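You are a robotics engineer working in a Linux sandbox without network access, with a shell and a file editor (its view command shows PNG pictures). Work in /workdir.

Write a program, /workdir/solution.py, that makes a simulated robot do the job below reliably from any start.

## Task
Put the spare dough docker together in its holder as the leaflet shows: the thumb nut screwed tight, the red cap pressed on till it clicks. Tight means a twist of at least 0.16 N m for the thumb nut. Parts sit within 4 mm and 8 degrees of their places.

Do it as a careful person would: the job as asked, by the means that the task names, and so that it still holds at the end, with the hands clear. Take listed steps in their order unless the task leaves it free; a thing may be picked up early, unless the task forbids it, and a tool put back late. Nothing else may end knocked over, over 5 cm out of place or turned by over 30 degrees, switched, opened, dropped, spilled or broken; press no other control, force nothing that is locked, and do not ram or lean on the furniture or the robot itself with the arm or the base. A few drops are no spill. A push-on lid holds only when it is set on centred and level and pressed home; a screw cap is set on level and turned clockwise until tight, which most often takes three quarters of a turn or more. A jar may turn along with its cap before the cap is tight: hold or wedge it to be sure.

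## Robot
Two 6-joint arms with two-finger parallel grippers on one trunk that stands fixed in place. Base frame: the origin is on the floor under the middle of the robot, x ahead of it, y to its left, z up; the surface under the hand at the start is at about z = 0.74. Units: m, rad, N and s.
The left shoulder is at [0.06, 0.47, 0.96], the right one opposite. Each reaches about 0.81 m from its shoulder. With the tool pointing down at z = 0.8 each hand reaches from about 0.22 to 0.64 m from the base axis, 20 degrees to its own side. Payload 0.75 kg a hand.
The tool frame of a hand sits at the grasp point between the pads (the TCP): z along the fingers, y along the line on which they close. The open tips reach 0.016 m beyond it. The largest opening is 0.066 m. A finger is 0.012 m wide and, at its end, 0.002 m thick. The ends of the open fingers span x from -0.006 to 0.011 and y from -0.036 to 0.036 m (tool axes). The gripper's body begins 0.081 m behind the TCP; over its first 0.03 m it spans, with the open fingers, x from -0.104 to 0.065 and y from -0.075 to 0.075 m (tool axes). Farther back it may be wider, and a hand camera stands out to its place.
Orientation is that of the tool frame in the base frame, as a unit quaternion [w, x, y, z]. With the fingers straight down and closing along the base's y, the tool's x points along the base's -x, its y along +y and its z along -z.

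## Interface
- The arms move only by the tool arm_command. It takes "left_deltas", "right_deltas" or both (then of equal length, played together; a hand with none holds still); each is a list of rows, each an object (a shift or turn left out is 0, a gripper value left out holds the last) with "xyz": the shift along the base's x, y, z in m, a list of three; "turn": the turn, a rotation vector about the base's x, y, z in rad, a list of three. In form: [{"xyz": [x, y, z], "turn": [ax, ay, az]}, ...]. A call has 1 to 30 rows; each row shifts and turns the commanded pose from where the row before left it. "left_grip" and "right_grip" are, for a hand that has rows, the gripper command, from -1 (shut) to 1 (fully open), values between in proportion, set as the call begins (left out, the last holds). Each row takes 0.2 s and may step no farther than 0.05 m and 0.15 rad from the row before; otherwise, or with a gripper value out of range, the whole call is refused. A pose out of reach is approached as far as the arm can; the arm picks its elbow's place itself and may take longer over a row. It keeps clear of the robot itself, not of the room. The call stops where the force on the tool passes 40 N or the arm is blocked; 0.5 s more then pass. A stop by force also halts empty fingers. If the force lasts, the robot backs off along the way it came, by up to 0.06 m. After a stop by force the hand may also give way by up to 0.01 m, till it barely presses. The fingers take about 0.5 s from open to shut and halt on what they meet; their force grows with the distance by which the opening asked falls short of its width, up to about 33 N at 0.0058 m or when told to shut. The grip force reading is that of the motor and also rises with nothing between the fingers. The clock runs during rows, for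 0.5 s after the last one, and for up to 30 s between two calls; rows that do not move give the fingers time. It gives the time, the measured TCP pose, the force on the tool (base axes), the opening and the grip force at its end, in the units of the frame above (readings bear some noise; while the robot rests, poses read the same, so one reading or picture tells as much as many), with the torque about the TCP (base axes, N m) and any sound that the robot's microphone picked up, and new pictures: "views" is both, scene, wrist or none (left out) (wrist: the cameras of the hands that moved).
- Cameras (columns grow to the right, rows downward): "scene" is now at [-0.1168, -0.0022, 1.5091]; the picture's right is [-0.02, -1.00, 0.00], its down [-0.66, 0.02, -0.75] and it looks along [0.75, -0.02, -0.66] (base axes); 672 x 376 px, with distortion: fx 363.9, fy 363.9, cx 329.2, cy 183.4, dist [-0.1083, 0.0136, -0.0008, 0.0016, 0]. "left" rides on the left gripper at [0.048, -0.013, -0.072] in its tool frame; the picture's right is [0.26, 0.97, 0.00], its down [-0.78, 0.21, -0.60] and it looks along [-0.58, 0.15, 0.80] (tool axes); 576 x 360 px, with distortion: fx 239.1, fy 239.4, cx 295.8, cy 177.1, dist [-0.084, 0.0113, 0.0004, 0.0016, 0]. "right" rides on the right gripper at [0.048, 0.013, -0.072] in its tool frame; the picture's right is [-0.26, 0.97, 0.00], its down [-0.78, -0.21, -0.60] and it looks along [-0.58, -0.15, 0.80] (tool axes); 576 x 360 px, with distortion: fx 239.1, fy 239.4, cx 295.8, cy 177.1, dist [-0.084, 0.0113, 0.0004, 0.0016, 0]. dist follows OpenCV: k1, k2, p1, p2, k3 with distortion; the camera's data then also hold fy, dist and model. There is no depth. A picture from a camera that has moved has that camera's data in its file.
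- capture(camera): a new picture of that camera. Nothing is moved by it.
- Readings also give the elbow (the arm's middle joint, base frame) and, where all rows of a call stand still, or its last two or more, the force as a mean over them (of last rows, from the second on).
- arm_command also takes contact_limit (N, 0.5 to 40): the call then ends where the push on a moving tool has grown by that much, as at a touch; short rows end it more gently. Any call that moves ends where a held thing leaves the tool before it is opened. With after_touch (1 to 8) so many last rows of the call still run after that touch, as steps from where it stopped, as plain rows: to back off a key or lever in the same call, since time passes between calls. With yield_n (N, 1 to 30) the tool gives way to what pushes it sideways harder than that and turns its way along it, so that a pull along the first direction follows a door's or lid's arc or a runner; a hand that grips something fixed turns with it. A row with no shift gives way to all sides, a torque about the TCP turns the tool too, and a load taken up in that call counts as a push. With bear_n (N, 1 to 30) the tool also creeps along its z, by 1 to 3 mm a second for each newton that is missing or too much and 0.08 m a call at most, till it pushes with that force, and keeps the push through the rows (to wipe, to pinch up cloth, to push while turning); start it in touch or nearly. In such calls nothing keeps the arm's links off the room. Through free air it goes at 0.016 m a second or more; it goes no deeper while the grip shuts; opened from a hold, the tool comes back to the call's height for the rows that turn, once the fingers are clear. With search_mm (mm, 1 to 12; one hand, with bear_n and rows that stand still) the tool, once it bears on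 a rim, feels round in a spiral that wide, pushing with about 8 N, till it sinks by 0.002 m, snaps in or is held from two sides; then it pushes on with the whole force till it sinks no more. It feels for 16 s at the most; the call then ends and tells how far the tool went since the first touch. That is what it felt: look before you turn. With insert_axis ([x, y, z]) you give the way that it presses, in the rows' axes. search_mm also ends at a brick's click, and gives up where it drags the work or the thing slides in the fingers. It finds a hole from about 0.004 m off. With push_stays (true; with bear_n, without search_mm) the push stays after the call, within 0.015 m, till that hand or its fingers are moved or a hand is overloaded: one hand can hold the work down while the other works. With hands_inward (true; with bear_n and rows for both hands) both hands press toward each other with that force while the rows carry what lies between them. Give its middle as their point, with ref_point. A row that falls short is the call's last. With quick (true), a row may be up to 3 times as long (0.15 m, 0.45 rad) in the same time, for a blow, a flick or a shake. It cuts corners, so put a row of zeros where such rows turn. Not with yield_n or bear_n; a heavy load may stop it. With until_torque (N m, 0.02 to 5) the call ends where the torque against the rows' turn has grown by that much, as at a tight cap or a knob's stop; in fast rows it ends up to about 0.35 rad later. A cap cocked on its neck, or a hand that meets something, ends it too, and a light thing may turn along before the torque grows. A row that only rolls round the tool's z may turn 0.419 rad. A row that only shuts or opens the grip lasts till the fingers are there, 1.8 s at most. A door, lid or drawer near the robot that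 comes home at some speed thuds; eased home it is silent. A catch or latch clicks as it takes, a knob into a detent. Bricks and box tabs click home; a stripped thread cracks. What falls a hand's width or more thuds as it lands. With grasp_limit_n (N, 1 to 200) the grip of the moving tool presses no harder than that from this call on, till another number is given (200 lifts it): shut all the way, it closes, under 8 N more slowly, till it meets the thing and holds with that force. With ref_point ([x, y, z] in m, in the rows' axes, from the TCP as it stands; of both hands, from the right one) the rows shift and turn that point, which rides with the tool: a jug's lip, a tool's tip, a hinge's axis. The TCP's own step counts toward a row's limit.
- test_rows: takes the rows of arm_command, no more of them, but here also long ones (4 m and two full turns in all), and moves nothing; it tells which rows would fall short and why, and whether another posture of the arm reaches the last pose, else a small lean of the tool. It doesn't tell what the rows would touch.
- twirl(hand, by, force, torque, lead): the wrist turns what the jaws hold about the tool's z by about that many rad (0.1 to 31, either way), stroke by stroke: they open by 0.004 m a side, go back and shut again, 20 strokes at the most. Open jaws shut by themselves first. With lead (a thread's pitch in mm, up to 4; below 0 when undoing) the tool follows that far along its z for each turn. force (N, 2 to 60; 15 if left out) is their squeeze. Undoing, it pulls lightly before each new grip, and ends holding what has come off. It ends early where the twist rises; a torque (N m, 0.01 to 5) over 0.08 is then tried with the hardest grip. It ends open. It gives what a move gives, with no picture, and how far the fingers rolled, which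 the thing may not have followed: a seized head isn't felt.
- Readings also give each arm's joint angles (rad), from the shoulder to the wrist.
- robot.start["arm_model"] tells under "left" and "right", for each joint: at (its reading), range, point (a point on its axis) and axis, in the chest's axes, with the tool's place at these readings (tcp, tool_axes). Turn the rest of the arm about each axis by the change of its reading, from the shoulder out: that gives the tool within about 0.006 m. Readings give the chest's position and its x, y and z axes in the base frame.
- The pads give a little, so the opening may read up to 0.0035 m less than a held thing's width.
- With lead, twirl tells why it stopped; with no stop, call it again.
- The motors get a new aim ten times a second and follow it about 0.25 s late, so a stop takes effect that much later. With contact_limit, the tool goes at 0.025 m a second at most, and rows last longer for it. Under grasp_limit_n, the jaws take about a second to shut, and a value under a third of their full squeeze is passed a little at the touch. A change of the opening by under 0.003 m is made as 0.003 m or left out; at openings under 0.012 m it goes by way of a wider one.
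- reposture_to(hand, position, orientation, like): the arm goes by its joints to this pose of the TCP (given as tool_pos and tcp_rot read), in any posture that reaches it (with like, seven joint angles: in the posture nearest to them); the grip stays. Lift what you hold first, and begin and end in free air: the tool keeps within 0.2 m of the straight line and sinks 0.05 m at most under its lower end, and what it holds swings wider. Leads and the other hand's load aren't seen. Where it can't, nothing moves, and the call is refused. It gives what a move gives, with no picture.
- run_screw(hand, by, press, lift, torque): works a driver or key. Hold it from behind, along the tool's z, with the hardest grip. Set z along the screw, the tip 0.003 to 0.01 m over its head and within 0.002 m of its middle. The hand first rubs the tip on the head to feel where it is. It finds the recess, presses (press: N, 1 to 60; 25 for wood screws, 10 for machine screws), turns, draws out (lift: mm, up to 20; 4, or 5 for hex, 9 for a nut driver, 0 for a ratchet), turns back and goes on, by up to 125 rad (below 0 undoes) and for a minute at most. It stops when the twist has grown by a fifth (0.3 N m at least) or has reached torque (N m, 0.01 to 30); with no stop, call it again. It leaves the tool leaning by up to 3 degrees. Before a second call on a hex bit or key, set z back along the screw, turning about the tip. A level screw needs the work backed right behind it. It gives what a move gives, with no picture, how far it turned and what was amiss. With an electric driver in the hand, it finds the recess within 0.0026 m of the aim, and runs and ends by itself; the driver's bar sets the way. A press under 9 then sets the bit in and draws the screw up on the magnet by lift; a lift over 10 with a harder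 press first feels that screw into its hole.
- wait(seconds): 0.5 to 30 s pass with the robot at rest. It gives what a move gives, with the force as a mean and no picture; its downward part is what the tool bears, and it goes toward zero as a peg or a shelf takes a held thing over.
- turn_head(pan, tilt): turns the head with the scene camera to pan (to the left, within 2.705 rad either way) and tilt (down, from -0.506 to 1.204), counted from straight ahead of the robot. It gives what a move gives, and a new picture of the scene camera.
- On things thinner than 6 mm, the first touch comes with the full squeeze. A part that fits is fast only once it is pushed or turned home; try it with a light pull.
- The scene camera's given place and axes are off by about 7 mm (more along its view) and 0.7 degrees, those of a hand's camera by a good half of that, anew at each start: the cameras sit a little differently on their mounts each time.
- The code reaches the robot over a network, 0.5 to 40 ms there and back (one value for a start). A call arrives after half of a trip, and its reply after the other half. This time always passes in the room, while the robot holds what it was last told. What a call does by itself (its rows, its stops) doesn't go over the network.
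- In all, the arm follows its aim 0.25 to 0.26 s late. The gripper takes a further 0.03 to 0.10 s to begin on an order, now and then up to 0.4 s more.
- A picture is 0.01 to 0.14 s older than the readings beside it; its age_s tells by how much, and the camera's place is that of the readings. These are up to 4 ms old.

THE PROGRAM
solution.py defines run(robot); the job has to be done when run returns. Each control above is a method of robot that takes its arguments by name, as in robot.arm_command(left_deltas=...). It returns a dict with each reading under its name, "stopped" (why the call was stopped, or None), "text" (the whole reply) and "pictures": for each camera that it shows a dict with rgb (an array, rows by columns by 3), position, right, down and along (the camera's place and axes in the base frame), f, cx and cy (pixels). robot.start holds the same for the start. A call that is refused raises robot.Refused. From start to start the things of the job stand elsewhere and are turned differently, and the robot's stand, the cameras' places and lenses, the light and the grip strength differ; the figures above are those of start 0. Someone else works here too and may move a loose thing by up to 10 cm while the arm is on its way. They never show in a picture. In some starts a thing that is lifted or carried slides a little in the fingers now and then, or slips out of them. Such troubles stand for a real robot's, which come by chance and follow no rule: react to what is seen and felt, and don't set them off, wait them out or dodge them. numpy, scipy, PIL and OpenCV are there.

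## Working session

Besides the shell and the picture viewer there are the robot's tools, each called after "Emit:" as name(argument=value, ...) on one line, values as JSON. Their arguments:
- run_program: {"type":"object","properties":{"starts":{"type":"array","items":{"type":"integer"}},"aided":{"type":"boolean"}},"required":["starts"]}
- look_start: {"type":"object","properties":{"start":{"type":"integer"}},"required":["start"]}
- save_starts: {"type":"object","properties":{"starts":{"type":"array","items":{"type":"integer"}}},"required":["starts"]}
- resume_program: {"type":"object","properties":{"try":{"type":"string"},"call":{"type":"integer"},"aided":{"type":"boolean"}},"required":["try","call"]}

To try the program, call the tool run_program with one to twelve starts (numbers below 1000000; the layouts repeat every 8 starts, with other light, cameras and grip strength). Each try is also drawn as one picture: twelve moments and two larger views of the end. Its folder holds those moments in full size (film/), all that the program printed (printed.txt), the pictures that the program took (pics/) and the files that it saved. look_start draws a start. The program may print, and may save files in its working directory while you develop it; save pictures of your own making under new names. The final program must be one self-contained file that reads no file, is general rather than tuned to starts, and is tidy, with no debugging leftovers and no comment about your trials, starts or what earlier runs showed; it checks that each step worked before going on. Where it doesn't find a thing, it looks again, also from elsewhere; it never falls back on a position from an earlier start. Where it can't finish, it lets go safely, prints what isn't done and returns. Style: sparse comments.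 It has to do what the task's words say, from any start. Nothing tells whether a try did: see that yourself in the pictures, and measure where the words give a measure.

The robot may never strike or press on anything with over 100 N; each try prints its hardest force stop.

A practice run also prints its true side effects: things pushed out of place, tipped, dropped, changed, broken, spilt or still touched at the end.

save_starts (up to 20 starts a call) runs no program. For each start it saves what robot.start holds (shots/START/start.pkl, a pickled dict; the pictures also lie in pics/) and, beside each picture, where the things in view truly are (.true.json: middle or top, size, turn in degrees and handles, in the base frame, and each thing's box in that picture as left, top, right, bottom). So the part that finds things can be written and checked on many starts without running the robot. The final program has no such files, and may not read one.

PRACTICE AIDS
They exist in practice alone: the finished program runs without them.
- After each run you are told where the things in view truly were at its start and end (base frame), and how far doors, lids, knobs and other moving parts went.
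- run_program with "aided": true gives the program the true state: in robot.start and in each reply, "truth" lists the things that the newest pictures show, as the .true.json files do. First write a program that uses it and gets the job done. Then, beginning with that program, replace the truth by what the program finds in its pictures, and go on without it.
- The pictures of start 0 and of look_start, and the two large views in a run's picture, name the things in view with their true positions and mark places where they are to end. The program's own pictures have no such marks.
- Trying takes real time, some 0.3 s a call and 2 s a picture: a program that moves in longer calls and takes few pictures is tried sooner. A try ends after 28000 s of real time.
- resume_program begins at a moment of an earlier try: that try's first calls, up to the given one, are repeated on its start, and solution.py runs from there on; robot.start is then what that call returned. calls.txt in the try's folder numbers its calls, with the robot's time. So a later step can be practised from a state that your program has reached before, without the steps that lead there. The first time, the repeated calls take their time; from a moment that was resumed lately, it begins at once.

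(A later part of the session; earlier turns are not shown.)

```bash
cd /workdir; cat src/30_survey.py
```

```text
def adjust(chains, marks, sightings, scatter):
    """Moves the calibrations and the marks till they explain the sightings; gives the misses in pixels.

    sightings[view] lists (mark, pixel); a mark is an index into marks or a point in tool axes.
    """
    spread = np.repeat([.02, .05, .007, .007, .006], [3, 3, 3, 3, 2])
    each = len(spread)
    first = each * len(chains)
    size = first + 2 * len(marks)

    def misses(view, shift=0):
        view.relocate()
        points = [view.tcp + view.tool @ m if np.ndim(m) else marks[m] + shift for m, _ in sightings[view]]
        return (view.project(points) - [pixel for _, pixel in sightings[view]]).ravel()

    views = [view for view in sightings if sightings[view]]
    for _ in range(3):
        rows = [np.diag(np.r_[np.ones(first), np.full(size - first, .05)])]
        wanted = [-c.errors / spread for c in chains] + [np.zeros(size - first)]
        for view in views:
            miss, errors = misses(view), view.chain.errors
            slopes = np.zeros((len(miss), size))
            for k in range(each):
                errors[k] += 1e-5
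                slopes[:, each * chains.index(view.chain) + k] = (misses(view) - miss) * 1e5 * spread[k]
                errors[k] -= 1e-5
            columns = first + 2 * np.repeat([0 if np.ndim(m) else m for m, _ in sightings[view]], 2)
            for k in range(2):
                slopes[np.arange(len(miss)), columns + k] = (misses(view, np.eye(3)[k] * 1e-5) - miss) * 100
            weight = np.repeat((scatter ** 2 + (miss.reshape(-1, 2) ** 2).sum(1) / 4) ** -.5, 2)
            rows.append(slopes * weight[:, None])
            wanted.append(-miss * weight)
        step = np.linalg.lstsq(np.vstack(rows), np.concatenate(wanted), rcond=None)[0]
        for k, chain in enumerate(chains):
            chain.errors += step[each * k:each * (k + 1)] * spread
        marks[:, :2] += step[first:].reshape(-1, 2) * 1e-3
    return {view: norm(misses(view).reshape(-1, 2), axis=1) if sightings[view] else np.zeros(0) for view in sightings}


def sight_fingers(view):
    sightings = []
    for side in (-1, 1):
        points, tangents = fingertip(side, view.opening)
        corner = CORNER + [0, side * view.opening / 2, 0]
        shift, quality = fit_edges([view], lambda x, _: (view.tcp + (points + x) @ view.tool.T, tangents @ view.tool.T),
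                                   np.zeros(3), [.004, .004, 1e-5], (8, 5, 3, 2, 1))
        if quality > .6:
            sightings.append((corner, view.project(view.tcp + view.tool @ (corner + shift))))
    return sightings


def calibrate(chains, views, parts):
    """Finds the joint zeros and camera mounts from wrist views of the parts; tells whether that held."""
    kinds, marks = np.array([p.kind for p in parts]), np.array([p.place for p in parts])
    blobs = {view: find_blobs(view) for view in views}
    for gate in (45, 30, 20, 12, 8, 5, 3):
        sightings = {view: [] for view in views}
        for view in views:
            for blob in blobs[view]:
                apart = norm(view.project(marks) - blob.pixel, axis=1) + 1e3 * (kinds != blob.kind)
                if apart.min() < gate:
                    sightings[view].append((apart.argmin(), blob.pixel))
        for view in adjust(chains, marks, sightings, gate / 6):
            view.relocate()
    for _ in range(2):
        sightings = {view: sight_fingers(view) for view in views}
        for view in views:
            for i, (kind, mark) in enumerate(zip(kinds, marks)):
                if view.shows(view.project(mark), 12) and norm(mark - view.place) < .5:
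                    place, quality = fit_lying([view], kind, mark)
                    if quality > .72:
                        sightings[view].append((i, view.project(place)))
        misses = adjust(chains, marks, sightings, .15)
    good = [sum((misses[view] < 1).sum() - 2 for view in views if view.chain is chain) for chain in chains]
    return min(good) >= 15


def register(scene, parts):
    """Corrects the place and axes of the scene camera from parts whose places are known."""
    pairs = [(min((p.place for p in parts if p.kind == blob.kind), key=lambda m: norm(m - blob.place)), blob.pixel)
             for blob in find_blobs(scene) if any(p.kind == blob.kind for p in parts)]
    marks, pixels = (np.array(column) for column in zip(*pairs))
    place, axes = scene.place, scene.axes

    def misses(x):
        scene.place, scene.axes = place + x[:3] * .02, turn(x[3:] * .02) @ axes
        return np.r_[(scene.project(marks) - pixels).ravel(), x / 2]

    misses(least_squares(misses, np.zeros(6), loss='soft_l1').x)


def spike_phase(views, centre):
    """The bearing of one spike of a level wheel."""
    angles, total = deg(np.arange(0, 360, 3)), 0
    ring = np.array([heading(angle) for angle in angles])
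    for view in views:
        pixels = view.project(centre + .023 * ring)
        weight = np.clip(ring @ unit((view.place - centre) * [1, 1, 0]) + .6, 0, 1) * view.shows(pixels)
        tone = view.sample(view.rgb, pixels)[:, 0]
        total += (weight * (tone - tone.mean()) * np.exp(12j * angles)).sum() / norm(view.place - centre)
    return np.angle(total) / 12


def take_stock(views):
    """The parts that lie flat on the table in these views."""
    groups = []
    for blob in (blob for view in views for blob in find_blobs(view)):
        group = next((g for g in groups if g[0].kind == blob.kind and norm(g[0].place - blob.place) < .012), None)
        if group is None:
            groups.append(group := [])
        group.append(blob)
    parts = []
    for group in sorted(groups, key=lambda g: -len(g) * (.4 if g[0].kind in ('wheel', 'bush') else 1)):
        kind, guess = group[0].kind, np.median([blob.place for blob in group], 0)
        if any(norm(p.place - guess) < .8 * (SHAPES[kind].extent + SHAPES[p.kind].extent) for p in parts):
            continue
        fits = {view: fit_lying([view], kind, guess) for view in views if view.shows(view.project(guess))}
        good = [view for view in fits if fits[view][1] > .47]
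        if min(len(good), len(group)) >= min(2, len(views)):
            place = np.median([fits[view][0] for view in good], 0)
            parts.append(Part(kind, place, spike_phase(good, place) if kind == 'wheel' else 0))
    return parts


def tally(views, colours, points):
    """For each colour, in how many views each point shows it."""
    counts = np.zeros((len(colours), len(points)))
    for view in views:
        pixels, masks = view.project(points), view.masks()
        shown = view.shows(pixels)
        columns, rows = pixels[shown].round().astype(int).T
        counts[:, shown] += [masks[colour][rows, columns] for colour in colours]
    return counts


def find_holder(views):
    """The axle's top and the direction of the handle from it, or None."""
    xs, ys = np.arange(.2, .9, .002), np.arange(-.5, .5, .002)
    cells = grid(xs, ys, [PLATE_TOP])
    wood, table = tally(views, ('wood', 'table'), cells)
    plate = (wood > 1 + 1.5 * table).reshape(len(xs), -1).astype(np.uint8)
    for operation, size in ((cv2.MORPH_CLOSE, 5), (cv2.MORPH_OPEN, 15)):
        plate = cv2.morphologyEx(plate, operation, np.ones((size, size), np.uint8))
    count, labels = cv2.connectedComponents(plate)
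    for label in range(1, count):
        middle, sides, angle = cv2.minAreaRect(cells[labels.ravel() == label, :2].astype(np.float32))
        if abs(max(sides) - .22) > .025 or abs(min(sides) - .09) > .02:
            continue
        along = heading(deg(angle + 90 * (sides[1] > sides[0])))
        reaches = np.linspace(-.1, .1, 40)
        red = tally(views, ('cap',), np.r_[middle, HANDLE_LEVEL] + reaches[:, None] * along)[0]
        x, _ = fit_edges(views, lambda x, _: plate_outline(np.r_[x[:2], PLATE_TOP], x[2]),
                         [*middle, bearing(along * np.sign(red @ reaches))], [.004, .004, .03])
        return np.r_[x[:2], AXLE_TOP] - .0755 * heading(x[2]), heading(x[2])
    return None


def fit_axle(views, guess, length):
    """The axle's top near guess, and how well it fits."""
    steps = np.arange(-.008, .008, .0006)
    shifts = grid(steps, steps, [0])
    votes = sum(edge_votes(view, *axle_outline(guess, view.place, length), shifts) for view in views)
    return fit_edges(views, lambda x, view: axle_outline(x, view.place, length), guess + shifts[votes.argmax()],
                     [.002] * 3, (2, 1.2, .8, .8))


def fit_near(views, kind, guess, slack, rise=.0012):
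    """The centre of a level part near guess, and how well it fits."""
    steps = np.arange(-slack, slack, .0008)
    shifts = grid(steps, steps, np.arange(-rise, rise + 1e-4, .0012))
    votes = sum(edge_votes(view, *outline(kind, guess, UP, view.place), shifts, 1.5) for view in views)
    return fit_edges(views, lambda x, view: outline(kind, x, UP, view.place), guess + shifts[votes.argmax()],
                     [.002] * 3, (2, 1.2, .8, .8))


def fit_held(views, hold):
    """How the part really sits between the fingers, and how well that fits."""
    def model(x, view):
        return outline(hold.kind, view.tcp + view.tool @ x[:3], view.tool @ attitude(0, x[3])[2], view.place)

    def seen(x, view, reference):
        points, tangents = model(x, view)
        return points[reference[view]], tangents[reference[view]]

    def unhidden(x):
        return {view: ~behind_fingers(view, model(x, view)[0]) for view in views}

    steps = np.arange(-.006, .0061, .0006)
    shifts, options = grid(steps, [0], steps), []
    for lean in deg(np.arange(-20, 21, 4)):
        x = np.r_[hold.centre, hold.tilt + lean]
        votes = np.mean([edge_votes(view, *seen(x, view, unhidden(x)), shifts @ view.tool.T) for view in views], 0)
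        votes -= 8 * norm(shifts, axis=1) + .15 * abs(lean)
        options.append((votes.max(), x + np.r_[shifts[votes.argmax()], 0]))
    start = max(options, key=lambda option: option[0])[1]
    visible = unhidden(start)
    x, quality = fit_edges(views, lambda x, view: seen(x, view, visible), start, [.001, .00015, .001, .04], (2, 1.2, .8, .8))
    return Hold(hold.kind, x[:3], x[3]), quality


def vacated(views, part):
    """Whether the views show bare table where the part lay."""
    points = part.place + [heading(angle) * SHAPES[part.kind].radius * .6 for angle in range(6)]
    shown = sum(view.shows(view.project(points)).sum() for view in views)
    return tally(views, ('table',), points).sum() > .7 * shown
```

```bash
cd /workdir; cat src/40_arm.py src/50_plan.py
```

```text
class Link:
    """The robot and its newest readings."""

    def __init__(self, robot):
        self.robot, self.reply, self.clicked = robot, robot.start, False

    def call(self, name, **arguments):
        self.reply = getattr(self.robot, name)(**arguments)
        self.clicked |= any(sound in str(self.reply.get('heard')) for sound in ('snap', 'click'))
        return self.reply

    def picture(self, camera):
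        return self.robot.capture(camera=camera)['pictures'][camera]


class Arm:
    """Moves one arm in joint space, allowing for the play and sag of its joints."""
    STIFFNESS = np.array([200, 300, 200, 60, 100, 30])

    def __init__(self, link, side):
        self.link, self.side, self.chain = link, side, Chain(link.reply, side)
        self.outward = np.sign(self.chain.shoulder[1])
        self.resync()

    def resync(self):
        self.command, self.command_pose = self.q, self.chain.read_pose(self.link.reply)

    def reading(self, name):
        return np.array(self.link.reply[f'{self.side}_{name}'])

    @property
    def q(self):
        return self.chain.read_joints(self.link.reply)

    @property
    def axes(self):
        return self.chain.true(self.q)[1]

    def point(self, at=CORNER, q=None):
        p, R, _ = self.chain.true(self.q if q is None else q)
        return p + R @ at

    def radial(self, place):
        return bearing(place - self.chain.shoulder)

    def reach(self, place):
        return norm((place - self.chain.shoulder)[:2])

    def solve(self, place, R=None, at=CORNER, near=None):
        """Joints that bring the tool's point at to place, with the wrist unflipped or as in near; else None."""
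        R = attitude(self.radial(place), TILT) if R is None else R
        waist = self.radial(place) * np.sign(self.chain.axes[0, 2])
        seeds = [near] if near is not None else [np.array([waist, .5, 1.4, 0, pitch, 0]) for pitch in (.6, -.6)]
        found = [self.chain.inverse(place - R @ at, R, seed) for seed in seeds]
        return min((q for q in found if q is not None), key=lambda q: abs(q[3]), default=None)

    def need(self, *arguments, **options):
        q = self.solve(*arguments, **options)
        if q is None:
            raise Setback(f'the {self.side} arm cannot reach there')
        return q

    def lead(self, goal, q, boost=0):
        """The command that brings the joints from q to goal and leaves the others in the middle of their play."""
        falling = np.array([2.5, 10 + 45 * self.reach(self.point(q=goal)), 14, 3, 7, 3]) / 1e3
        rising = np.array([-2.5, 4, -3, -3, -3, -3]) / 1e3
        moving = goal - np.where(goal > q, rising, falling) + boost * np.sign(goal - q)
        return np.where(abs(goal - q) > 2e-4, moving, q - (falling + rising) / 2)

    def send(self, commands, step=.02, pace=.07, wait=0, opening=None):
        """Plays joint commands as rows; gives why it stopped, or None."""
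        rows, options = [{}] * wait, {}
        for goal in commands:
            p, R, _ = self.chain.forward(goal)
            way, angle = norm(p - self.command_pose[0]), norm(rotvec(R @ self.command_pose[1].T))
            count = int(max(way / step, angle / .14, abs(goal - self.command).max() / pace)) + 1
            for q in np.linspace(self.command, goal, count + 1)[1:]:
                (p, R, _), (old_p, old_R) = self.chain.forward(q), self.command_pose
                # The robot rounds each row, so round here and carry the remainder.
                shift, twist = (p - old_p).round(4), deg(np.degrees(rotvec(R @ old_R.T)).round(2))
                rows.append({'xyz': shift.tolist(), 'turn': twist.tolist()})
                self.command_pose = old_p + shift, turn(twist) @ old_R
            self.command = goal
        rows.append({})
        if opening is not None:
            options[f'{self.side}_grip'] = float(np.clip(opening / .033 - 1, -1, 1))
        for first in range(0, len(rows), 30):
            reply = self.link.call('arm_command', **{f'{self.side}_deltas': rows[first:first + 30]}, **options)
            if reply['stopped'] or 'now the measured' in reply['text']:
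                self.resync()
                return reply['stopped'] or 'fell short'
        return None

    def go(self, *path, **options):
        stop = self.send([self.lead(b, a) for a, b in zip((self.q,) + path, path)], **options)
        if stop and stop != 'fell short':
            raise Setback(f'the {self.side} arm stopped: {stop}')

    def travel(self, goal):
        """A long move through free air."""
        command = np.clip(self.lead(goal, self.q), *self.chain.limits.T)
        p, R, _ = self.chain.forward(command)
        try:
            reply = self.link.call('reposture_to', hand=self.side, position=p.tolist(),
                                   orientation=np.roll(Rotation.from_matrix(R).as_quat(), 1).tolist(),
                                   like=np.insert(command, 2, 0).tolist())
        except self.link.robot.Refused:
            return self.go(goal)
        self.command, self.command_pose = command, (p, R)
        if reply['stopped']:
            self.resync()
            raise Setback(f"the {self.side} arm stopped: {reply['stopped']}")

    def grip(self, opening):
        self.send([], wait=2, opening=opening)

    def holds(self, kind):
        return -.005 < self.reading('grip_width') - 2 * SHAPES[kind].radius < .002

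    def look(self):
        self.link.call('wait', seconds=.5)  # the picture lags, so the arm has to be at rest
        return View(self.link.picture(self.side), self.chain, self.link.reply)

    def swung(self, q, shift):
        """The joints q with the hand taken sideways, to the left, by the waist."""
        return q + np.eye(6)[0] * shift / self.reach(self.point(q=q)) * np.sign(self.chain.axes[0, 2])

    def motion(self, at):
        """How the tool's point moves and the tool turns with each joint."""
        _, R, J = self.chain.true(self.q)
        return J[:3] + np.cross(J[3:].T, R @ at).T, J[3:]

    def trim(self, goal, at, tolerance, rounds):
        """Sets the point where sinking by the shoulder will take it to goal; gives the miss that is left."""
        boost, across = np.zeros(6), turn(-self.radial(goal) * UP)[:2]
        for left in range(rounds, -1, -1):
            q, place, (moves, turns) = self.q, self.point(at), self.motion(at)
            landing = across @ (np.eye(3) - np.outer(moves[:, 1], UP) / moves[2, 1])
            miss = landing @ (goal - place)
            wrong = abs(miss) > tolerance
            if not wrong.any() or not left:
                return miss
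            wrist = turns[:, 3:]
            pitch = np.r_[0, 0, 0, wrist.T @ np.linalg.solve(wrist @ wrist.T + 1e-3 * np.eye(3), across[1])]
            levers = np.array([pitch, np.eye(6)[0]])[wrong].T
            change = levers @ np.linalg.solve((landing @ moves @ levers)[wrong], miss[wrong])
            self.send([self.lead(q + change, q, boost)])
            stuck = (self.q - q) * np.sign(change) < abs(change) / 3
            boost = (boost + [7e-4, 0, 0, 1e-3, 2e-3, 1e-3]) * stuck

    def sink(self, depth, at=CORNER):
        """Lowers the point with the shoulder alone, which keeps its place over the goal."""
        q = self.q
        if self.send([self.lead(q - np.eye(6)[1] * depth / self.motion(at)[0][2, 1], q)], step=.03):
            raise Setback(f'the {self.side} arm stopped on its way down')

    def bear(self, force, at):
        """Changes the command so that the point presses straight down with this force."""
        lacking = self.reading('contact_force') - force * UP
        return self.send([self.command + lacking @ self.motion(at)[0] / self.STIFFNESS], step=.006)

    def twist(self, at):
        """The torque on the tool about the upright through its point."""
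        return (self.reading('ft_torque') - np.cross(self.axes @ at, self.reading('contact_force')))[2]

    def relax(self):
        self.send([self.lead(self.q, self.q)])


def hand_points(opening):
    """Points over the gripper, in tool axes, and the room that each should keep."""
    fingers = [[x, side * (opening / 2 + y), CORNER[2] - back]
               for back in (0, .005, .012, .022, .035, .06, .085) for side in (-1, 1)
               for x in np.linspace(CORNER[0] + .2 * back, CORNER[0] - .01 - .35 * min(back, .06), 3)
               for y in (0, min(.0015 + .445 * back, .028))]
    rail = grid([-.035, 0, .035], np.linspace(-.075, .075, 7), [-.081, -.11])
    cameras = np.vstack([grid([-.104, -.07], [-.028, 0, .028], [-.081, -.12]), grid([.062], [-.022, .022], [-.075, -.095])])
    wrist = grid([-.035, .035], [-.035, .035], [-.14, -.17, -.2, -.23])
    points = np.vstack([fingers, rail, cameras, wrist])
    return points, np.minimum(.002 + .12 * (CORNER[2] - points[:, 2]), .012)


class Room:
    """What stands on the table."""
    # From and to along the handle, half width and top of the plate, the block, the cheeks with the handle.
    HOLDER = np.array([[-.035, .186, .045, PLATE_TOP], [-.014, .072, .017, TABLE + .026], [.042, .195, .017, TABLE + .112]])

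    def __init__(self, tip, along, parts):
        self.tip, self.along, self.parts = tip, along, parts

    def distances(self, points, but):
        x, y, _ = ((points - self.tip) @ turn(bearing(self.along) * UP)).T
        z = points[:, 2]
        gaps = [np.array([np.maximum(near - x, x - far), abs(y) - half, z - top]) for near, far, half, top in self.HOLDER]
        posts = [(self.tip, SHAPES['wheel'].extent, AXLE_TOP)]
        posts += [(p.place, SHAPES[p.kind].extent, TABLE + SHAPES[p.kind].height) for p in self.parts if p is not but]
        gaps += [np.array([norm((points - place)[:, :2], axis=1) - radius, z - top]) for place, radius, top in posts]
        return np.min([norm(np.maximum(gap, 0), axis=0) + np.minimum(gap.max(0), 0) for gap in gaps], 0)

    def clearance(self, arm, postures, opening, but=None):
        """The least room that the gripper has to spare in these postures."""
        points, margins = hand_points(opening)
        poses = [arm.chain.true(q) for q in postures]
        return (self.distances(np.vstack([p + points @ R.T for p, R, _ in poses]), but) - np.tile(margins, len(poses))).min()


Pick = namedtuple('Pick', 'cost clearance arm part azimuth high looks')


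def opening_for(kind):
    return 2 * SHAPES[kind].radius + (.009 if kind == 'wheel' else .013)


def grip_azimuth(part, wish):
    """The nearest direction of the fingers that suits the part: a wheel is gripped between its spikes."""
    return wish + wrap(part.phase + deg(15) - wish, deg(30)) * (part.kind == 'wheel')


def grip_place(part, azimuth):
    """Where the fingertips' lower corners go: into the gaps of a wheel's spikes, else just off the table."""
    if part.kind == 'wheel':
        return part.place + .0007 * heading(azimuth) - .0005 * UP
    return part.place - UP * (SHAPES[part.kind].height / 2 - .001)


def over(arm, goal, height):
    """The place at that height from which sinking by the shoulder leads to goal."""
    return goal + height * (UP + heading(arm.radial(goal)) * (arm.chain.shoulder - goal)[2] / arm.reach(goal))


def plan_pick(room, arm, part, azimuth):
    """The postures for taking a part with the fingers pointing toward azimuth, or None."""
    R, goal = attitude(azimuth, TILT), grip_place(part, azimuth)
    down = arm.solve(goal, R)
    if down is None:
        return None
    above = arm.solve(over(arm, goal, .013), R, near=down)
    look = arm.solve(goal + .035 * UP - (.01 + SHAPES[part.kind].extent / 2) * heading(azimuth), R, near=down)
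    high = arm.solve(np.r_[(goal - .02 * heading(azimuth))[:2], HIGH])
    if above is None or look is None or high is None:
        return None
    yaw, opening = wrap(azimuth - arm.radial(goal)), opening_for(part.kind)
    options = []
    for shift in (.04 * arm.outward, -.04 * arm.outward):
        aside = arm.swung(look, shift)
        path = [down, above, look, *np.linspace(aside, high, 5), *np.linspace(look, high, 5)]
        options.append((min(room.clearance(arm, path, opening, part), .004), aside))
    clearance, aside = max(options, key=lambda option: option[0])
    straight_wrist = max(0, .2 - min(abs(down[4]), abs(look[4]))) + (down[4] * look[4] < 0)
    stretched = max(0, .45 - down[2])
    cost = yaw ** 2 + 3 * straight_wrist + stretched + (.004 - clearance) * (30 if clearance > 0 else 300)
    return Pick(cost, clearance, arm, part, azimuth, high, (aside, look))


def best_pick(room, arms, parts, tried):
    """The easiest way to take one of the parts, unlike the ways tried before; or None."""
    def cost(plan):
        return plan.cost + sum(.3 + (old.arm is plan.arm and abs(old.azimuth - plan.azimuth) < .15)
                               for old in tried if norm(old.part.place - plan.part.place) < .02)

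    plans = []
    for part in parts:
        for arm in arms:
            middle, step = grip_azimuth(part, arm.radial(part.place)), 30 if part.kind == 'wheel' else 15
            if arm.reach(part.place) < .76:
                plans += [plan_pick(room, arm, part, middle + deg(yaw)) for yaw in range(-60, 61, step)]
    return min((plan for plan in plans if plan and plan.clearance > -.004), key=cost, default=None)
```

```bash
cd /workdir; cat src/60_job.py
```

```text
class Job:
    # Where the left hand looks at the table from (x, y, z, azimuth, tilt); the right hand mirrors it.
    TOUR = [(.30, .30, .99, 0, 15), (.30, .08, .99, 0, 15), (.45, .14, .99, 0, 20), (.50, .40, .99, -80, 20),
            (.46, .16, 1., -60, 25), (.38, .02, 1., -50, 30), (.36, .22, 1.08, -30, 5)]

    def __init__(self, robot):
        self.link = Link(robot)
        self.arms = [Arm(self.link, side) for side in ('left', 'right')]
        self.done = self.tours = 0
        self.room = self.tip = self.scene = self.hold = self.pick = None
        self.tried = []
        self.unchecked = False  # whether the part in hand may have got onto the axle unseen

    def park(self, arm):
        arm.travel(arm.need(np.array([.42, .4 * arm.outward, HIGH])))

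    def tour(self):
        """Pictures of the table from both hands, from slightly other places each time."""
        views, shift = [], .03 * heading(2.4 * self.tours) * (self.tours > 0)
        self.tours += 1
        for arm in self.arms:
            self.arm = arm
            arm.grip(.066)
            for x, y, z, azimuth, tilt in self.TOUR:
                R = attitude(deg(azimuth) * arm.outward, deg(tilt))
                q = arm.solve((shift + [x, y, z]) * [1, arm.outward, 1], R, np.zeros(3))
                if q is not None:
                    arm.travel(q)
                    views.append(arm.look())
            self.park(arm)
        return views

    def overview(self):
        self.scene.rgb = self.link.picture('scene')['rgb']
        return [self.scene]

    def survey(self):
        for arm in self.arms:
            arm.chain.errors[:] = 0
            self.park(arm)
        self.scene = View(self.link.call('turn_head', pan=0, tilt=.85 + .04 * self.tours)['pictures']['scene'])
        views, rough = self.tour(), take_stock([self.scene])
        if len(rough) < 6 or not calibrate([arm.chain for arm in self.arms], views, rough):
            raise Setback('the hand cameras could not be matched to the table')
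        holder = find_holder(views)
        if holder is None:
            raise Setback('the holder was not found')
        self.room, self.tip = Room(*holder, take_stock(views)), holder[0]
        register(self.scene, self.room.parts)
        dev.survey(self, views)  #DEV

    def refresh(self, views):
        """Forgets the parts that have gone from their places and adds those that are missing."""
        parts = [part for part in self.room.parts if not vacated(views, part)]
        for new in take_stock(views):
            wanted = ORDER[self.done:].count(new.kind) > sum(part.kind == new.kind for part in parts)
            if wanted and all(norm(new.place - part.place) > .012 for part in parts):
                parts.append(new)
        self.room.parts = parts

    def choose(self, kind):
        """Plans to take a part of this kind, looking with the head and, if none is found, with the hands."""
        for look in (self.overview, self.tour):
            self.refresh(look())
            pick = best_pick(self.room, self.arms, [part for part in self.room.parts if part.kind == kind], self.tried)
            dev.chosen(self, pick)  #DEV
            if pick:
                return pick
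        raise Setback(f'no {kind} was found within reach')

    def fetch(self, kind):
        self.pick = pick = self.choose(kind)
        self.arm = arm = pick.arm
        self.tried.append(pick)
        arm.grip(opening_for(kind))
        arm.travel(pick.high)
        arm.travel(pick.looks[0])
        views = [arm.look()]
        arm.go(pick.looks[1])
        views.append(arm.look())
        self.room.parts = [other for other in self.room.parts if other is not pick.part]
        place, quality = fit_near(views, kind, pick.part.place, .01, .0036)
        part = Part(kind, place, spike_phase(views, place) if kind == 'wheel' else 0)
        dev.lying(self, views, part, quality)  #DEV
        if quality < .5 or vacated(views[1:], part):
            raise Setback(f'the {kind} is not where it was')
        self.grasp(part, grip_azimuth(part, pick.azimuth))
        arm.go(pick.looks[1])
        arm.travel(pick.high)

    def grasp(self, part, azimuth):
        arm, goal = self.arm, grip_place(part, azimuth)
        arm.go(arm.need(over(arm, goal, .013), attitude(azimuth, TILT), near=arm.q))
        miss = arm.trim(goal, CORNER, .001, 6)
        for extra in (0, .001):
            if arm.point()[2] > goal[2] + .0008:
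                arm.sink(arm.point()[2] - goal[2] + extra)
                dev.show(arm, 'sink', goal)  #DEV
        arm.relax()
        arm.grip(0)
        dev.show(arm, f'shut (trim {miss * 1e3})', goal)  #DEV
        if not arm.holds(part.kind):
            arm.grip(opening_for(part.kind))
            raise Setback(f'the {part.kind} could not be gripped')
        axes = arm.axes
        self.hold = Hold(part.kind, (part.place - arm.point(np.zeros(3))) @ axes * [1, 0, 1],
                         np.arctan2(-axes[2, 0], -axes[2, 2]))

    def check_grip(self):
        if not self.arm.holds(self.hold.kind):
            raise Setback(f'the {self.hold.kind} is not in the fingers')

    def on_axle(self, level, yaw=0, near=None, place=None):
        """Joints that hold the part level and in line with the axle, its centre at this height."""
        place = np.r_[(self.tip if place is None else place)[:2], level]
        return self.arm.need(place, attitude(self.arm.radial(place) + yaw, self.hold.tilt), self.hold.centre, near)

    def two_views(self, q):
        views = []
        for shift in (.025, -.025):
            self.arm.go(self.arm.swung(q, shift * self.arm.outward))
            views.append(self.arm.look())
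        return views

    def sight(self):
        """Measures the axle's top and the held part."""
        kind = self.hold.kind
        views = self.two_views(self.on_axle(self.tip[2] + SHAPES[kind].height / 2 + .018))
        self.check_grip()
        bare = AXLE_TOP - NUT_SEAT - SHAPES['nut'].height / 2 if kind == 'cap' else THREAD
        tip, quality = fit_axle(views, self.tip, bare)
        hold, fit = fit_held(views, self.hold)
        dev.sighted(self, views, tip, quality, hold, fit)  #DEV
        if quality < .4:
            raise Setback('the axle was not seen')
        self.tip = tip
        if fit < .3 or abs(hold.tilt - TILT) > deg(25):
            raise Setback(f'the {kind} has slid in the fingers')
        self.hold = hold

    def enter(self, offset):
        """Lowers the part over the axle's top; tells whether it went on."""
        arm, at = self.arm, self.hold.centre
        touch = self.tip + UP * SHAPES[self.hold.kind].height / 2 + turn(arm.radial(self.tip) * UP) @ [*offset, 0]
        arm.go(self.on_axle(touch[2] + .009, place=touch))
        miss = arm.trim(touch, at, .0005, 8)
        dev.show(arm, f'above (trim {miss * 1e3})', touch, at)  #DEV
        for push in (.005, .007):
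            arm.sink(arm.point(at)[2] - touch[2] + push, at)
            dev.show(arm, 'enter', touch, at)  #DEV
            if arm.point(at)[2] < touch[2] - .004:
                return True
        arm.sink(-.012, at)
        return False

    def thread(self):
        self.arm.travel(self.on_axle(HIGH))
        self.unchecked = True
        for offsets in ([(0, 0)] * 2, [(0, 0), (-.0012, 0), (.0012, 0)], [(0, .0012), (0, -.0012), (-.0025, 0)]):
            self.sight()
            if any(self.enter(offset) for offset in offsets):
                return
        raise Setback(f'the {self.hold.kind} does not go on the axle')

    def lower(self, level):
        arm, at = self.arm, self.hold.centre
        level = max(level, AXLE_TOP - .1 / np.cos(self.hold.tilt))  # keeps the gripper's body off the axle
        while (now := arm.point(at)[2]) > level + .003:
            arm.go(*[self.on_axle(z) for z in np.linspace(now, max(level, now - .03), 4)[1:]], step=.008)
            dev.show(arm, 'lower', np.r_[self.tip[:2], level], at)  #DEV
            if arm.point(at)[2] > now - .001:
                break

    def withdraw(self):
        """Opens the fingers and takes them back from the axle; gives a view of it from there."""
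        arm, back = self.arm, -heading(self.arm.radial(self.tip))
        arm.grip(.066 if self.hold.kind == 'wheel' else opening_for(self.hold.kind))
        if abs(self.yaw()) > .15:
            self.swing(arm.point(self.hold.centre)[2], 0)
        start, self.hold = arm.point(), None
        arm.go(arm.need(start + .008 * back + .008 * UP), arm.need(start + .05 * back + .03 * UP))
        view = arm.look()
        arm.go(arm.need(start + .07 * back + .06 * UP))
        arm.travel(arm.need(np.r_[(start + .07 * back)[:2], HIGH]))
        return view

    def seat(self, kind):
        """Where the next part comes to rest on the axle."""
        stacked = COLLAR + .99 * sum(SHAPES[k].height for k in ORDER[:self.done]) + SHAPES[kind].height / 2
        return np.r_[self.tip[:2], {'nut': NUT_RESTS, 'cap': CAP_SEAT}.get(kind, stacked)]

    def locate(self, views, kind, guess, rise=.0012):
        """The centre of a part on the axle near guess, or None."""
        place, quality = fit_near(views, kind, guess, .004, rise)
        dev.seated(self, views, kind, place, quality, guess)  #DEV
        return place if quality > .58 and abs(place[2] - guess[2]) < rise + .002 else None

    def inspect(self, kind, guess, rise=.0012):
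        """Looks with the nearer hand for a part on the axle."""
        self.arm = arm = min(self.arms, key=lambda arm: arm.reach(self.tip))
        eye = guess + .03 * UP - .045 * heading(arm.radial(self.tip))
        arm.grip(.066)
        above = arm.need(np.r_[eye[:2], HIGH])
        arm.travel(above)
        arm.travel(arm.need(eye))
        views = self.two_views(arm.need(eye))
        arm.travel(above)
        return self.locate(views, kind, guess, rise)

    def mount(self, kind):
        if self.unchecked:
            place = self.inspect(kind, self.seat(kind))
            self.unchecked = False
            self.park(self.arm)
            if place is not None:
                return
        self.fetch(kind)
        self.thread()
        self.lower(self.seat(kind)[2] + .002)
        if self.locate([self.withdraw()], kind, self.seat(kind)) is None:
            raise Setback(f'the {kind} is not on its seat')
        self.park(self.arm)
        self.unchecked = False

    def yaw(self):
        return wrap(bearing(self.arm.axes[:, 2]) - self.arm.radial(self.tip))

    def swing(self, level, yaw, **options):
        """Takes the hand round the axle to this yaw; gives the twist that it then feels."""
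        arm, path = self.arm, [self.arm.q]
        for angle in np.linspace(self.yaw(), yaw, int(abs(yaw - self.yaw()) / .13) + 2)[1:]:
            path.append(self.on_axle(level, angle, path[-1]))
        arm.go(*path[1:], pace=.4, **options)
        dev.show(arm, f'swing {np.degrees(yaw):.0f} twist {arm.twist(self.hold.centre):.2f}', np.r_[self.tip[:2], level], self.hold.centre)  #DEV
        return arm.twist(self.hold.centre)

    def screw(self, level):
        """Turns the nut clockwise, stroke by stroke; tells whether it has borne the tightening twist twice."""
        arm, stroke, wide, squeeze, borne = self.arm, deg(55), opening_for('nut'), .0048, 0
        self.swing(level, stroke, opening=wide)
        idle = self.swing(level, 0)
        for _ in range(32):
            self.swing(level + .001, stroke, opening=wide, wait=1)
            # Aiming low keeps the frame down in its holder.
            low = arm.point(self.hold.centre)[2] - .007
            twist = self.swing(low, 0, opening=2 * SHAPES['nut'].radius - squeeze, wait=2) - idle
            self.check_grip()
            borne += twist > 1.5 * TIGHT
            if borne == 2:
                return True
            if TIGHT / 2 < twist <= 1.5 * TIGHT or level == NUT_SEAT and twist <= TIGHT / 2:
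                squeeze += .0008
            self.swing(low, -stroke)
            level = max(NUT_SEAT, level - PITCH * stroke / np.pi)
        return False

    def tighten(self):
        place = self.inspect('nut', np.r_[self.tip[:2], (NUT_RESTS + NUT_SEAT) / 2], .006)
        if place is None:
            raise Setback('the nut was not seen on the axle')
        self.tip = np.r_[place[:2], self.tip[2]]
        self.hold = Hold('nut', CORNER + [-.001, 0, .006] @ attitude(0, TILT), TILT)
        self.arm.go(self.on_axle(place[2] + .03), self.on_axle(place[2]))
        tight = self.screw(place[2])
        if self.locate([self.withdraw()], 'nut', np.r_[self.tip[:2], NUT_SEAT]) is None or not tight:
            raise Setback('the nut is not tight')
        self.park(self.arm)

    def press(self):
        """Presses the cap home with the flat underside of the shut fingers."""
        place = self.inspect('cap', self.seat('cap'), .0024)
        if place is None:
            raise Setback('the cap was not seen on the axle')
        arm, top, tilt = self.arm, place + UP * SHAPES['cap'].height / 2, deg(78.7)
        R, at = attitude(arm.radial(top), tilt), CORNER + [-.014, 0, 0] @ attitude(0, tilt)
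        arm.grip(0)
        arm.travel(arm.need(np.r_[top[:2], HIGH], R, at))
        arm.go(arm.need(top + .01 * UP, R, at, arm.q))
        arm.trim(top, at, np.array([.006, .001]), 5)
        dev.show(arm, 'over', top, at)  #DEV
        arm.sink(arm.point(at)[2] - top[2] + .003, at)
        for force in range(8, 42, 4):
            dev.show(arm, f'press {force}', top, at)  #DEV
            if self.link.clicked or norm(arm.point(at) - top) > .01 or arm.bear(force, at):
                break
        dev.show(arm, 'pressed', top, at)  #DEV
        arm.relax()
        arm.go(arm.need(top + .04 * UP, R, at, arm.q))
        if not self.link.clicked:
            raise Setback('the cap did not click')
        self.park(arm)

    def put_back(self):
        arm, pick = self.arm, self.pick
        arm.travel(pick.high)
        arm.travel(pick.looks[1])
        goal = grip_place(pick.part, pick.azimuth) + .003 * UP
        arm.go(arm.need(goal, attitude(pick.azimuth, TILT), near=arm.q), step=.008)
        arm.grip(opening_for(pick.part.kind))
        self.room.parts.append(pick.part)
        self.hold = None
        arm.go(pick.looks[1])
        arm.travel(pick.high)

    def recover(self):
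        """Takes the hand up and away, and lays down what it still holds."""
        arm = self.arm
        if self.hold:
            offset = arm.point(self.hold.centre) - self.tip
            if norm(offset[:2]) < .012 and offset[2] < SHAPES[self.hold.kind].height / 2 - .003:
                self.withdraw()
        start = arm.point()
        for q in (arm.solve(start + .025 * UP, arm.axes, near=arm.q), arm.solve(np.r_[start[:2], HIGH])):
            if q is not None and arm.point()[2] < HIGH - .02:
                arm.travel(q)
        if self.hold and arm.reading('grip_width') > .004:
            self.put_back()
        self.hold = None
        self.park(arm)

    def persist(self, step, *arguments):
        """Does the step, starting it anew from a safe pose after each setback."""
        reason, failures = None, (Setback, self.link.robot.Refused)
        for attempt in range(6):
            try:
                if attempt:
                    self.recover()
                dev.checkpoint(self)  #DEV
                return step(*arguments)
            except failures as setback:
                print('SETBACK', setback)  #DEV
                reason = setback
        with suppress(*failures):
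            self.recover()
        raise Trouble(reason)

    def work(self):
        self.persist(self.survey)
        for kind in ORDER[self.done:]:
            self.link.clicked = False
            self.persist(self.mount, kind)
            if kind in ('nut', 'cap'):
                self.persist(self.tighten if kind == 'nut' else self.press)
            self.done += 1


def run(robot):
    job = Job(robot)
    try:
        job.work()
    except Trouble as trouble:
        print(f"Stopped: {trouble}. Not done: {', '.join(ORDER[job.done:])}.")
    else:
        print('The docker is together: the nut is tight and the cap has clicked.')
```

```bash
cd /workdir; cat build.py; cat dev/harness.py; cat dev/rec.py dev/lib.py dev/stats.py dev/x3.py; ls dev runs; nproc; free -g
```

```text
"""build.py final | dev [RUN CALL] [experiment.py]"""
import glob, sys, re
src = ''.join(open(f).read() for f in sorted(glob.glob('/workdir/src/*.py')))
a = sys.argv[1:]
if a[0] == 'final':
    src = ''.join(l for l in src.splitlines(True) if not l.rstrip().endswith('#DEV'))
else:
    src += open('/workdir/dev/harness.py').read()
    if len(a) > 2: src += f'RESUME = ({a[1]!r}, {int(a[2])})\n'
    if a[-1].endswith('.py'): src += open(a[-1]).read()
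compile(src, 'solution.py', 'exec')
open('/workdir/solution.py', 'w').write(src)


import pickle, os, re, io, time, traceback
np.set_printoptions(precision=1, suppress=True, linewidth=200)
SHORT = {'brass bush': 'bush', 'spiked wheel': 'wheel', 'wheel spacer': 'spacer', 'thumb nut': 'nut', 'axle cap': 'cap', 'docker frame': 'frame'}
T0 = time.time()
class Spy:
    def __init__(s, robot): s.r = robot; s.start = robot.start; s.Refused = robot.Refused; s.n = 0; s.log = []; s.truth = None
    def __getattr__(s, name):
        def call(**k):
            try: r = getattr(s.r, name)(**k)
            except s.Refused as e:
                print('   REFUSED', s.n, name, str(e)[:200]); raise
            s.n += 1; r['real'] = time.time()
            if r.get('truth'): s.truth = r['truth']
            ex = [l for l in r.get('text', '').split('\n') if not re.match(r'(clock|left_|right_|chest|head|left joints|right joints|pictures|stops so far|waited)', l)]
            if name != 'capture' and (ex or r.get('stopped')): print('   !', s.n, name, str(ex)[:300], r.get('stopped'))
            s.log.append((name, k, {a: b for a, b in r.items() if a not in ('pictures', 'truth')}))
            return r
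        return call
def plain(x):
    if isinstance(x, View): return {**{k: v for k, v in x.__dict__.items() if k != 'chain'}, 'side': x.chain and x.chain.side}
    if isinstance(x, tuple): return tuple(plain(i) for i in x)
    if isinstance(x, list): return [plain(i) for i in x]
    return x
class Dev:
    def __init__(s): s.rec = []; s.cps = {}; s.st = []
    def near(s, kind, p):
        T = [t for t in (s.spy.truth or []) if SHORT.get(t['name']) == kind]
        if not T: return ''
        t = min(T, key=lambda t: norm(np.array(t['centre']) - p))
        return f"T{(np.array(t['centre']) - p) * 1e3} yaw {t['yaw']} tilt {t['tilt']}"
    def survey(s, job, views):
        s.rec.append(('survey', plain(views), plain(job.scene)))
        print('stock', [sum(p.kind == k for p in job.room.parts) for k in SHAPES], 'tip', job.tip * 1e3, np.degrees(bearing(job.room.along)).round(1))
        for a in job.arms: print('  cal', np.degrees(a.chain.errors[:9]), a.chain.errors[9:] * 1e3)  # 
    def chosen(s, job, pick):
        s.rec.append(('chosen', plain([job.scene]), plain(job.room.parts)))
        n = [sum(p.kind == k for p in job.room.parts) - ORDER[job.done:].count(k) for k in SHAPES]
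        if any(n): print('  STOCK off', n)
    def lying(s, job, views, part, q):
        s.rec.append(('lying', plain(views), plain(part), q, plain(job.pick.part))); a = job.arm
        print(f"  lying #{s.spy.n} {a.side} {part.place * 1e3} d{(part.place - job.pick.part.place) * 1e3} ph {np.degrees(wrap(part.phase - job.pick.part.phase, deg(30))):.1f} q {q:.2f} yaw {np.degrees(job.pick.azimuth - a.radial(part.place)):.0f} clr {job.pick.clearance * 1e3:.0f}", s.near(part.kind, part.place))
    def show(s, arm, msg, ref, at=CORNER):
        B = turn(-arm.radial(ref) * UP)
        s.st.append((arm.side, arm.q, arm.command, arm.reading('contact_force'), arm.reading('ft_torque')))
        print(f"    {msg} #{s.spy.n} r{time.time() - T0:.0f} {B @ (arm.point(at) - ref) * 1e3} e{((arm.q - arm.command) * 1e3).round().astype(int)} F{B @ arm.reading('contact_force')} Tz{arm.reading('ft_torque')[2]:.2f} w{arm.reading('grip_width') * 1e3:.1f}")
    def sighted(s, job, views, tip, q, hold, fit):
        s.rec.append(('sight', plain(views), tip, q, plain(hold), fit, plain(job.hold), job.tip)); a = job.arm; B = turn(-a.radial(tip) * UP)
        print(f"  sight #{s.spy.n} tip {tip * 1e3} d{B @ (tip - job.tip) * 1e3} q {q:.2f} hold {hold.centre * 1e3} {np.degrees(hold.tilt):.1f} d{attitude(0, TILT) @ (hold.centre - job.hold.centre) * 1e3} {np.degrees(hold.tilt - job.hold.tilt):.1f} q {fit:.2f}", s.near(hold.kind, a.point(hold.centre)))
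    def seated(s, job, view, kind, place, q, seat):
        s.rec.append(('seated', plain(view), kind, place, q, seat))
        print(f"  seated #{s.spy.n} {(place - seat) * 1e3} q {q:.2f}", s.near(kind, seat), '| frame', s.near('frame', job.room.tip + [.091, 0, -.086]))
    def checkpoint(s, job):
        if job.room is None: return
        print(f"== {job.done} {(ORDER + ['end'])[job.done]} call {s.spy.n} t {job.link.reply['clock']:.0f} real {time.time() - T0:.0f}")
        s.cps[s.spy.n] = pickle.loads(pickle.dumps(dict(unchecked=job.unchecked, done=job.done, tip=job.tip, room=(job.room.tip, job.room.along, plain(job.room.parts)), scene=plain(job.scene),
            arms=[(a.chain.errors, a.command, a.command_pose) for a in job.arms])))
dev = Dev()
def run(robot):
    dev.spy = spy = Spy(robot); start = robot.start
    if RESUME:
        old = pickle.load(open(f'/workdir/runs/{RESUME[0]}/dev.pkl', 'rb')); spy.start = start = old['start']; spy.n = RESUME[1]
    job = Job(spy)
    if RESUME:
        job.survey = lambda: None
        c = old['cps'][RESUME[1]]; job.link.reply = {**old['start'], **robot.start}; job.done, job.tip, job.unchecked, job.tours = c['done'], c['tip'], c.get('unchecked', False), 1
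        job.room = Room(*c['room'][:2], [Part(*p) for p in c['room'][2]]); job.scene = View.__new__(View); job.scene.__dict__.update(c['scene'], chain=None)
        for a, (e, cm, cp) in zip(job.arms, c['arms']): a.chain.errors[:len(e)] = e; a.command, a.command_pose = cm, cp
    t0 = time.time()
    end = 'DONE'
    try: (EXPERIMENT or Job.work)(job)
    except Exception as e: traceback.print_exc(); end = f'FAILED at {job.done}: {e!r}'
    finally:
        print(' ' * 2500 + '\n' + end, 'calls', spy.n, 'clock', job.link.reply['clock'], 'real', round(time.time() - t0))
        pickle.dump(dict(start=start, rec=dev.rec, cps=dev.cps, log=spy.log, st=dev.st), open('dev.pkl', 'wb'))
EXPERIMENT = RESUME = None
from lib import *
import pickle
def load(run):
    D=pickle.load(open(glob.glob(f'/workdir/runs/{run}*/dev.pkl')[0],'rb'))
    ch={h:Chain(D['start'],h) for h in ('left','right')}
    if D['cps']:
        for h,a in zip(ch,next(iter(D['cps'].values()))['arms']): ch[h].errors[:len(a[0])]=a[0]
    def mk(d):
        v=View.__new__(View); v.__dict__.update(d); v.chain=ch.get(d['side']); return v
    D['ch']=ch; D['mk']=mk
    D['rec']=[(r[0],[mk(d) for d in r[1]])+tuple(r[2:]) for r in D['rec']]
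    return D
def held_tiles(r,**k):
    _,V,tip,q,hold,fit=r[:6]; hold=Hold(*hold); T=[]
    for v in V:
        c=v.tcp+v.tool@hold.centre
        p=outline(hold.kind,c,v.tool@attitude(0,hold.tilt)[2],v.place)[0]
        p=np.vstack([p[~behind_fingers(v,p)],axle_outline(tip,v.place,.012 if hold.kind=='cap' else THREAD)[0]])
        T.append(tile(v,c-.012*UP,p,text=f'{hold.kind} {fit:.2f} ax {q:.2f}',**{**dict(w=150,hh=150,s=3),**k}))
    return T
import glob,sys,time
sys.path.insert(0,'/workdir/dev')
exec(''.join(open(f).read() for f in sorted(glob.glob('/workdir/src/*.py'))))
import data
from PIL import Image
np.set_printoptions(precision=2,suppress=True,linewidth=190)
def views_of(L):
    ch={h:Chain(L[0][2],h) for h in ('left','right')}
    V=[]
    for i,h,r in data.shots(L):
        v=View(r['pictures'][h],ch.get(h),r); v.i=i; v.h=h; V.append(v)
    return ch,V
def tile(v,ctr,pts=(),w=90,hh=70,s=4,gam=.7,text=''):
    u=v.project(ctr); x0,y0=int(u[0])-w//2,int(u[1])-hh//2
    im=np.array(Image.fromarray((255*(v.rgb/255.)**gam).astype('uint8')).crop((x0,y0,x0+w,y0+hh)).resize((w*s,hh*s),Image.BICUBIC))
    if len(pts):
        for P in (v.project(pts)-[x0,y0]+.5)*s-.5: cv2.circle(im,(int(round(P[0])),int(round(P[1]))),1,(255,0,255),-1)
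    im=np.ascontiguousarray(im[::-1,::-1]) if v.chain else im
    cv2.putText(im,text,(2,12),0,.45,(255,255,0),1)
    return im
def sheet(T,c=5,f='/tmp/m.png'):
    T=list(T)+[np.zeros_like(T[0])]*(-len(T)%c)
    Image.fromarray(np.vstack([np.hstack(T[i:i+c]) for i in range(0,len(T),c)])).save(f)
def calibrated(s):
    import pickle
    E,marks=pickle.load(open('/workdir/dev/cal.pkl','rb'))[s]
    ch,V=views_of(data.load(s))
    for h in ch: ch[h].errors[:]=E[h]
    for v in V:
        if v.chain: v.relocate()
    return ch,V,marks
"""stats.py RUNGLOB: insertion and grasp statistics from printed.txt"""
import sys,glob,re,numpy as np
np.set_printoptions(precision=2,suppress=True,linewidth=190)
def vec(s): return np.array(s.split(),float)
S={}
for f in sorted(sum((glob.glob(f'/workdir/runs/{g}*/printed.txt') for g in sys.argv[1:]),[])):
    cur=None
    for l in open(f):
        m=re.match(r'== (\d+) (\w+)',l)
        if m: cur=dict(f=f.split('/')[-2],n=m[1],above=[],enter=[],lower=[],sight=[],shut=[],sink=[],side=''); S.setdefault(m[2],[]).append(cur)
        if cur is None: continue
        m=re.match(r'\s+(above|enter|lower|shut|sink).*#\d+ r\d+ \[(.*?)\] e\[.*?\] F\[(.*?)\]',l)
        if m: cur[m[1]].append(np.r_[vec(m[2]),vec(m[3])])
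        m=re.match(r'\s+sight #\d+ tip.*? d\[(.*?)\] q (\S+) hold.*? d\[(.*?)\] (\S+) q (\S+)',l)
        if m: cur['sight'].append(np.r_[vec(m[1]),float(m[2]),vec(m[3]),float(m[4]),float(m[5])])
for k,L in S.items():
    L=[c for c in L if c['enter']]
    print(k,len(L),'tries',np.bincount([len(c['above']) for c in L]),'sinks',np.bincount([len(c['enter']) for c in L]), [(c['f'][-2:],c['n'],len(c['above'])) for c in L if len(c['above'])>1])
    for key,i in (('sink',-1),('shut',0),('sight',0),('enter',-1),('lower',0),('lower',-1)):
        X=np.array([c[key][i] for c in L if c[key]])
        if len(X): print(f'   {key:6}',X.mean(0),'sd',X.std(0),*(['min q',X[:,[3,8]].min(0)] if key=='sight' else []))
def EXPERIMENT(job):
    job.persist(job.survey)
    for kind in ORDER[job.done:-1]:
        job.persist(job.mount, kind); job.done += 1
dev:
a1.py
arm0.py
arm1.py
arm2.py
ax1.py
base.py
cal.pkl
cal1.py
cal2.py
data.py
dcam.py
fing.py
fing2.py
geo.py
harness.py
kin.py
lib.py
model.py
mont.py
obs.pkl
obs.py
rec.py
stats.py
tips.pkl
truth.json
w1.py
w1lib.py
w2.py
w3.py
w4.py
w5.py
w6.py
x1.py
x2.py
x3.py

runs:
003_start0
004_start0
005_start8
006_start8
007_start8
008_start8
009_start8
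010_start8
011_start8
012_start8
013_start16
013_start17
013_start18
013_start19
013_start20
013_start21
013_start22
013_start23
014_start17
014_start18
014_start19
014_start21
014_start23
015_start8
016_start8
016_start9
017_start8
018_start8
019_start24
019_start25
019_start26
019_start27
019_start28
019_start29
019_start30
019_start31
020_start24
020_start26
020_start27
020_start28
020_start29
020_start31
021_start32
021_start33
021_start34
021_start35
021_start36
021_start37
021_start38
021_start39
021_start40
021_start41
021_start42
021_start43
2
               total        used        free      shared  buff/cache   available
Mem:               3           0           3           0           0           3
Swap:              0           0           0
```

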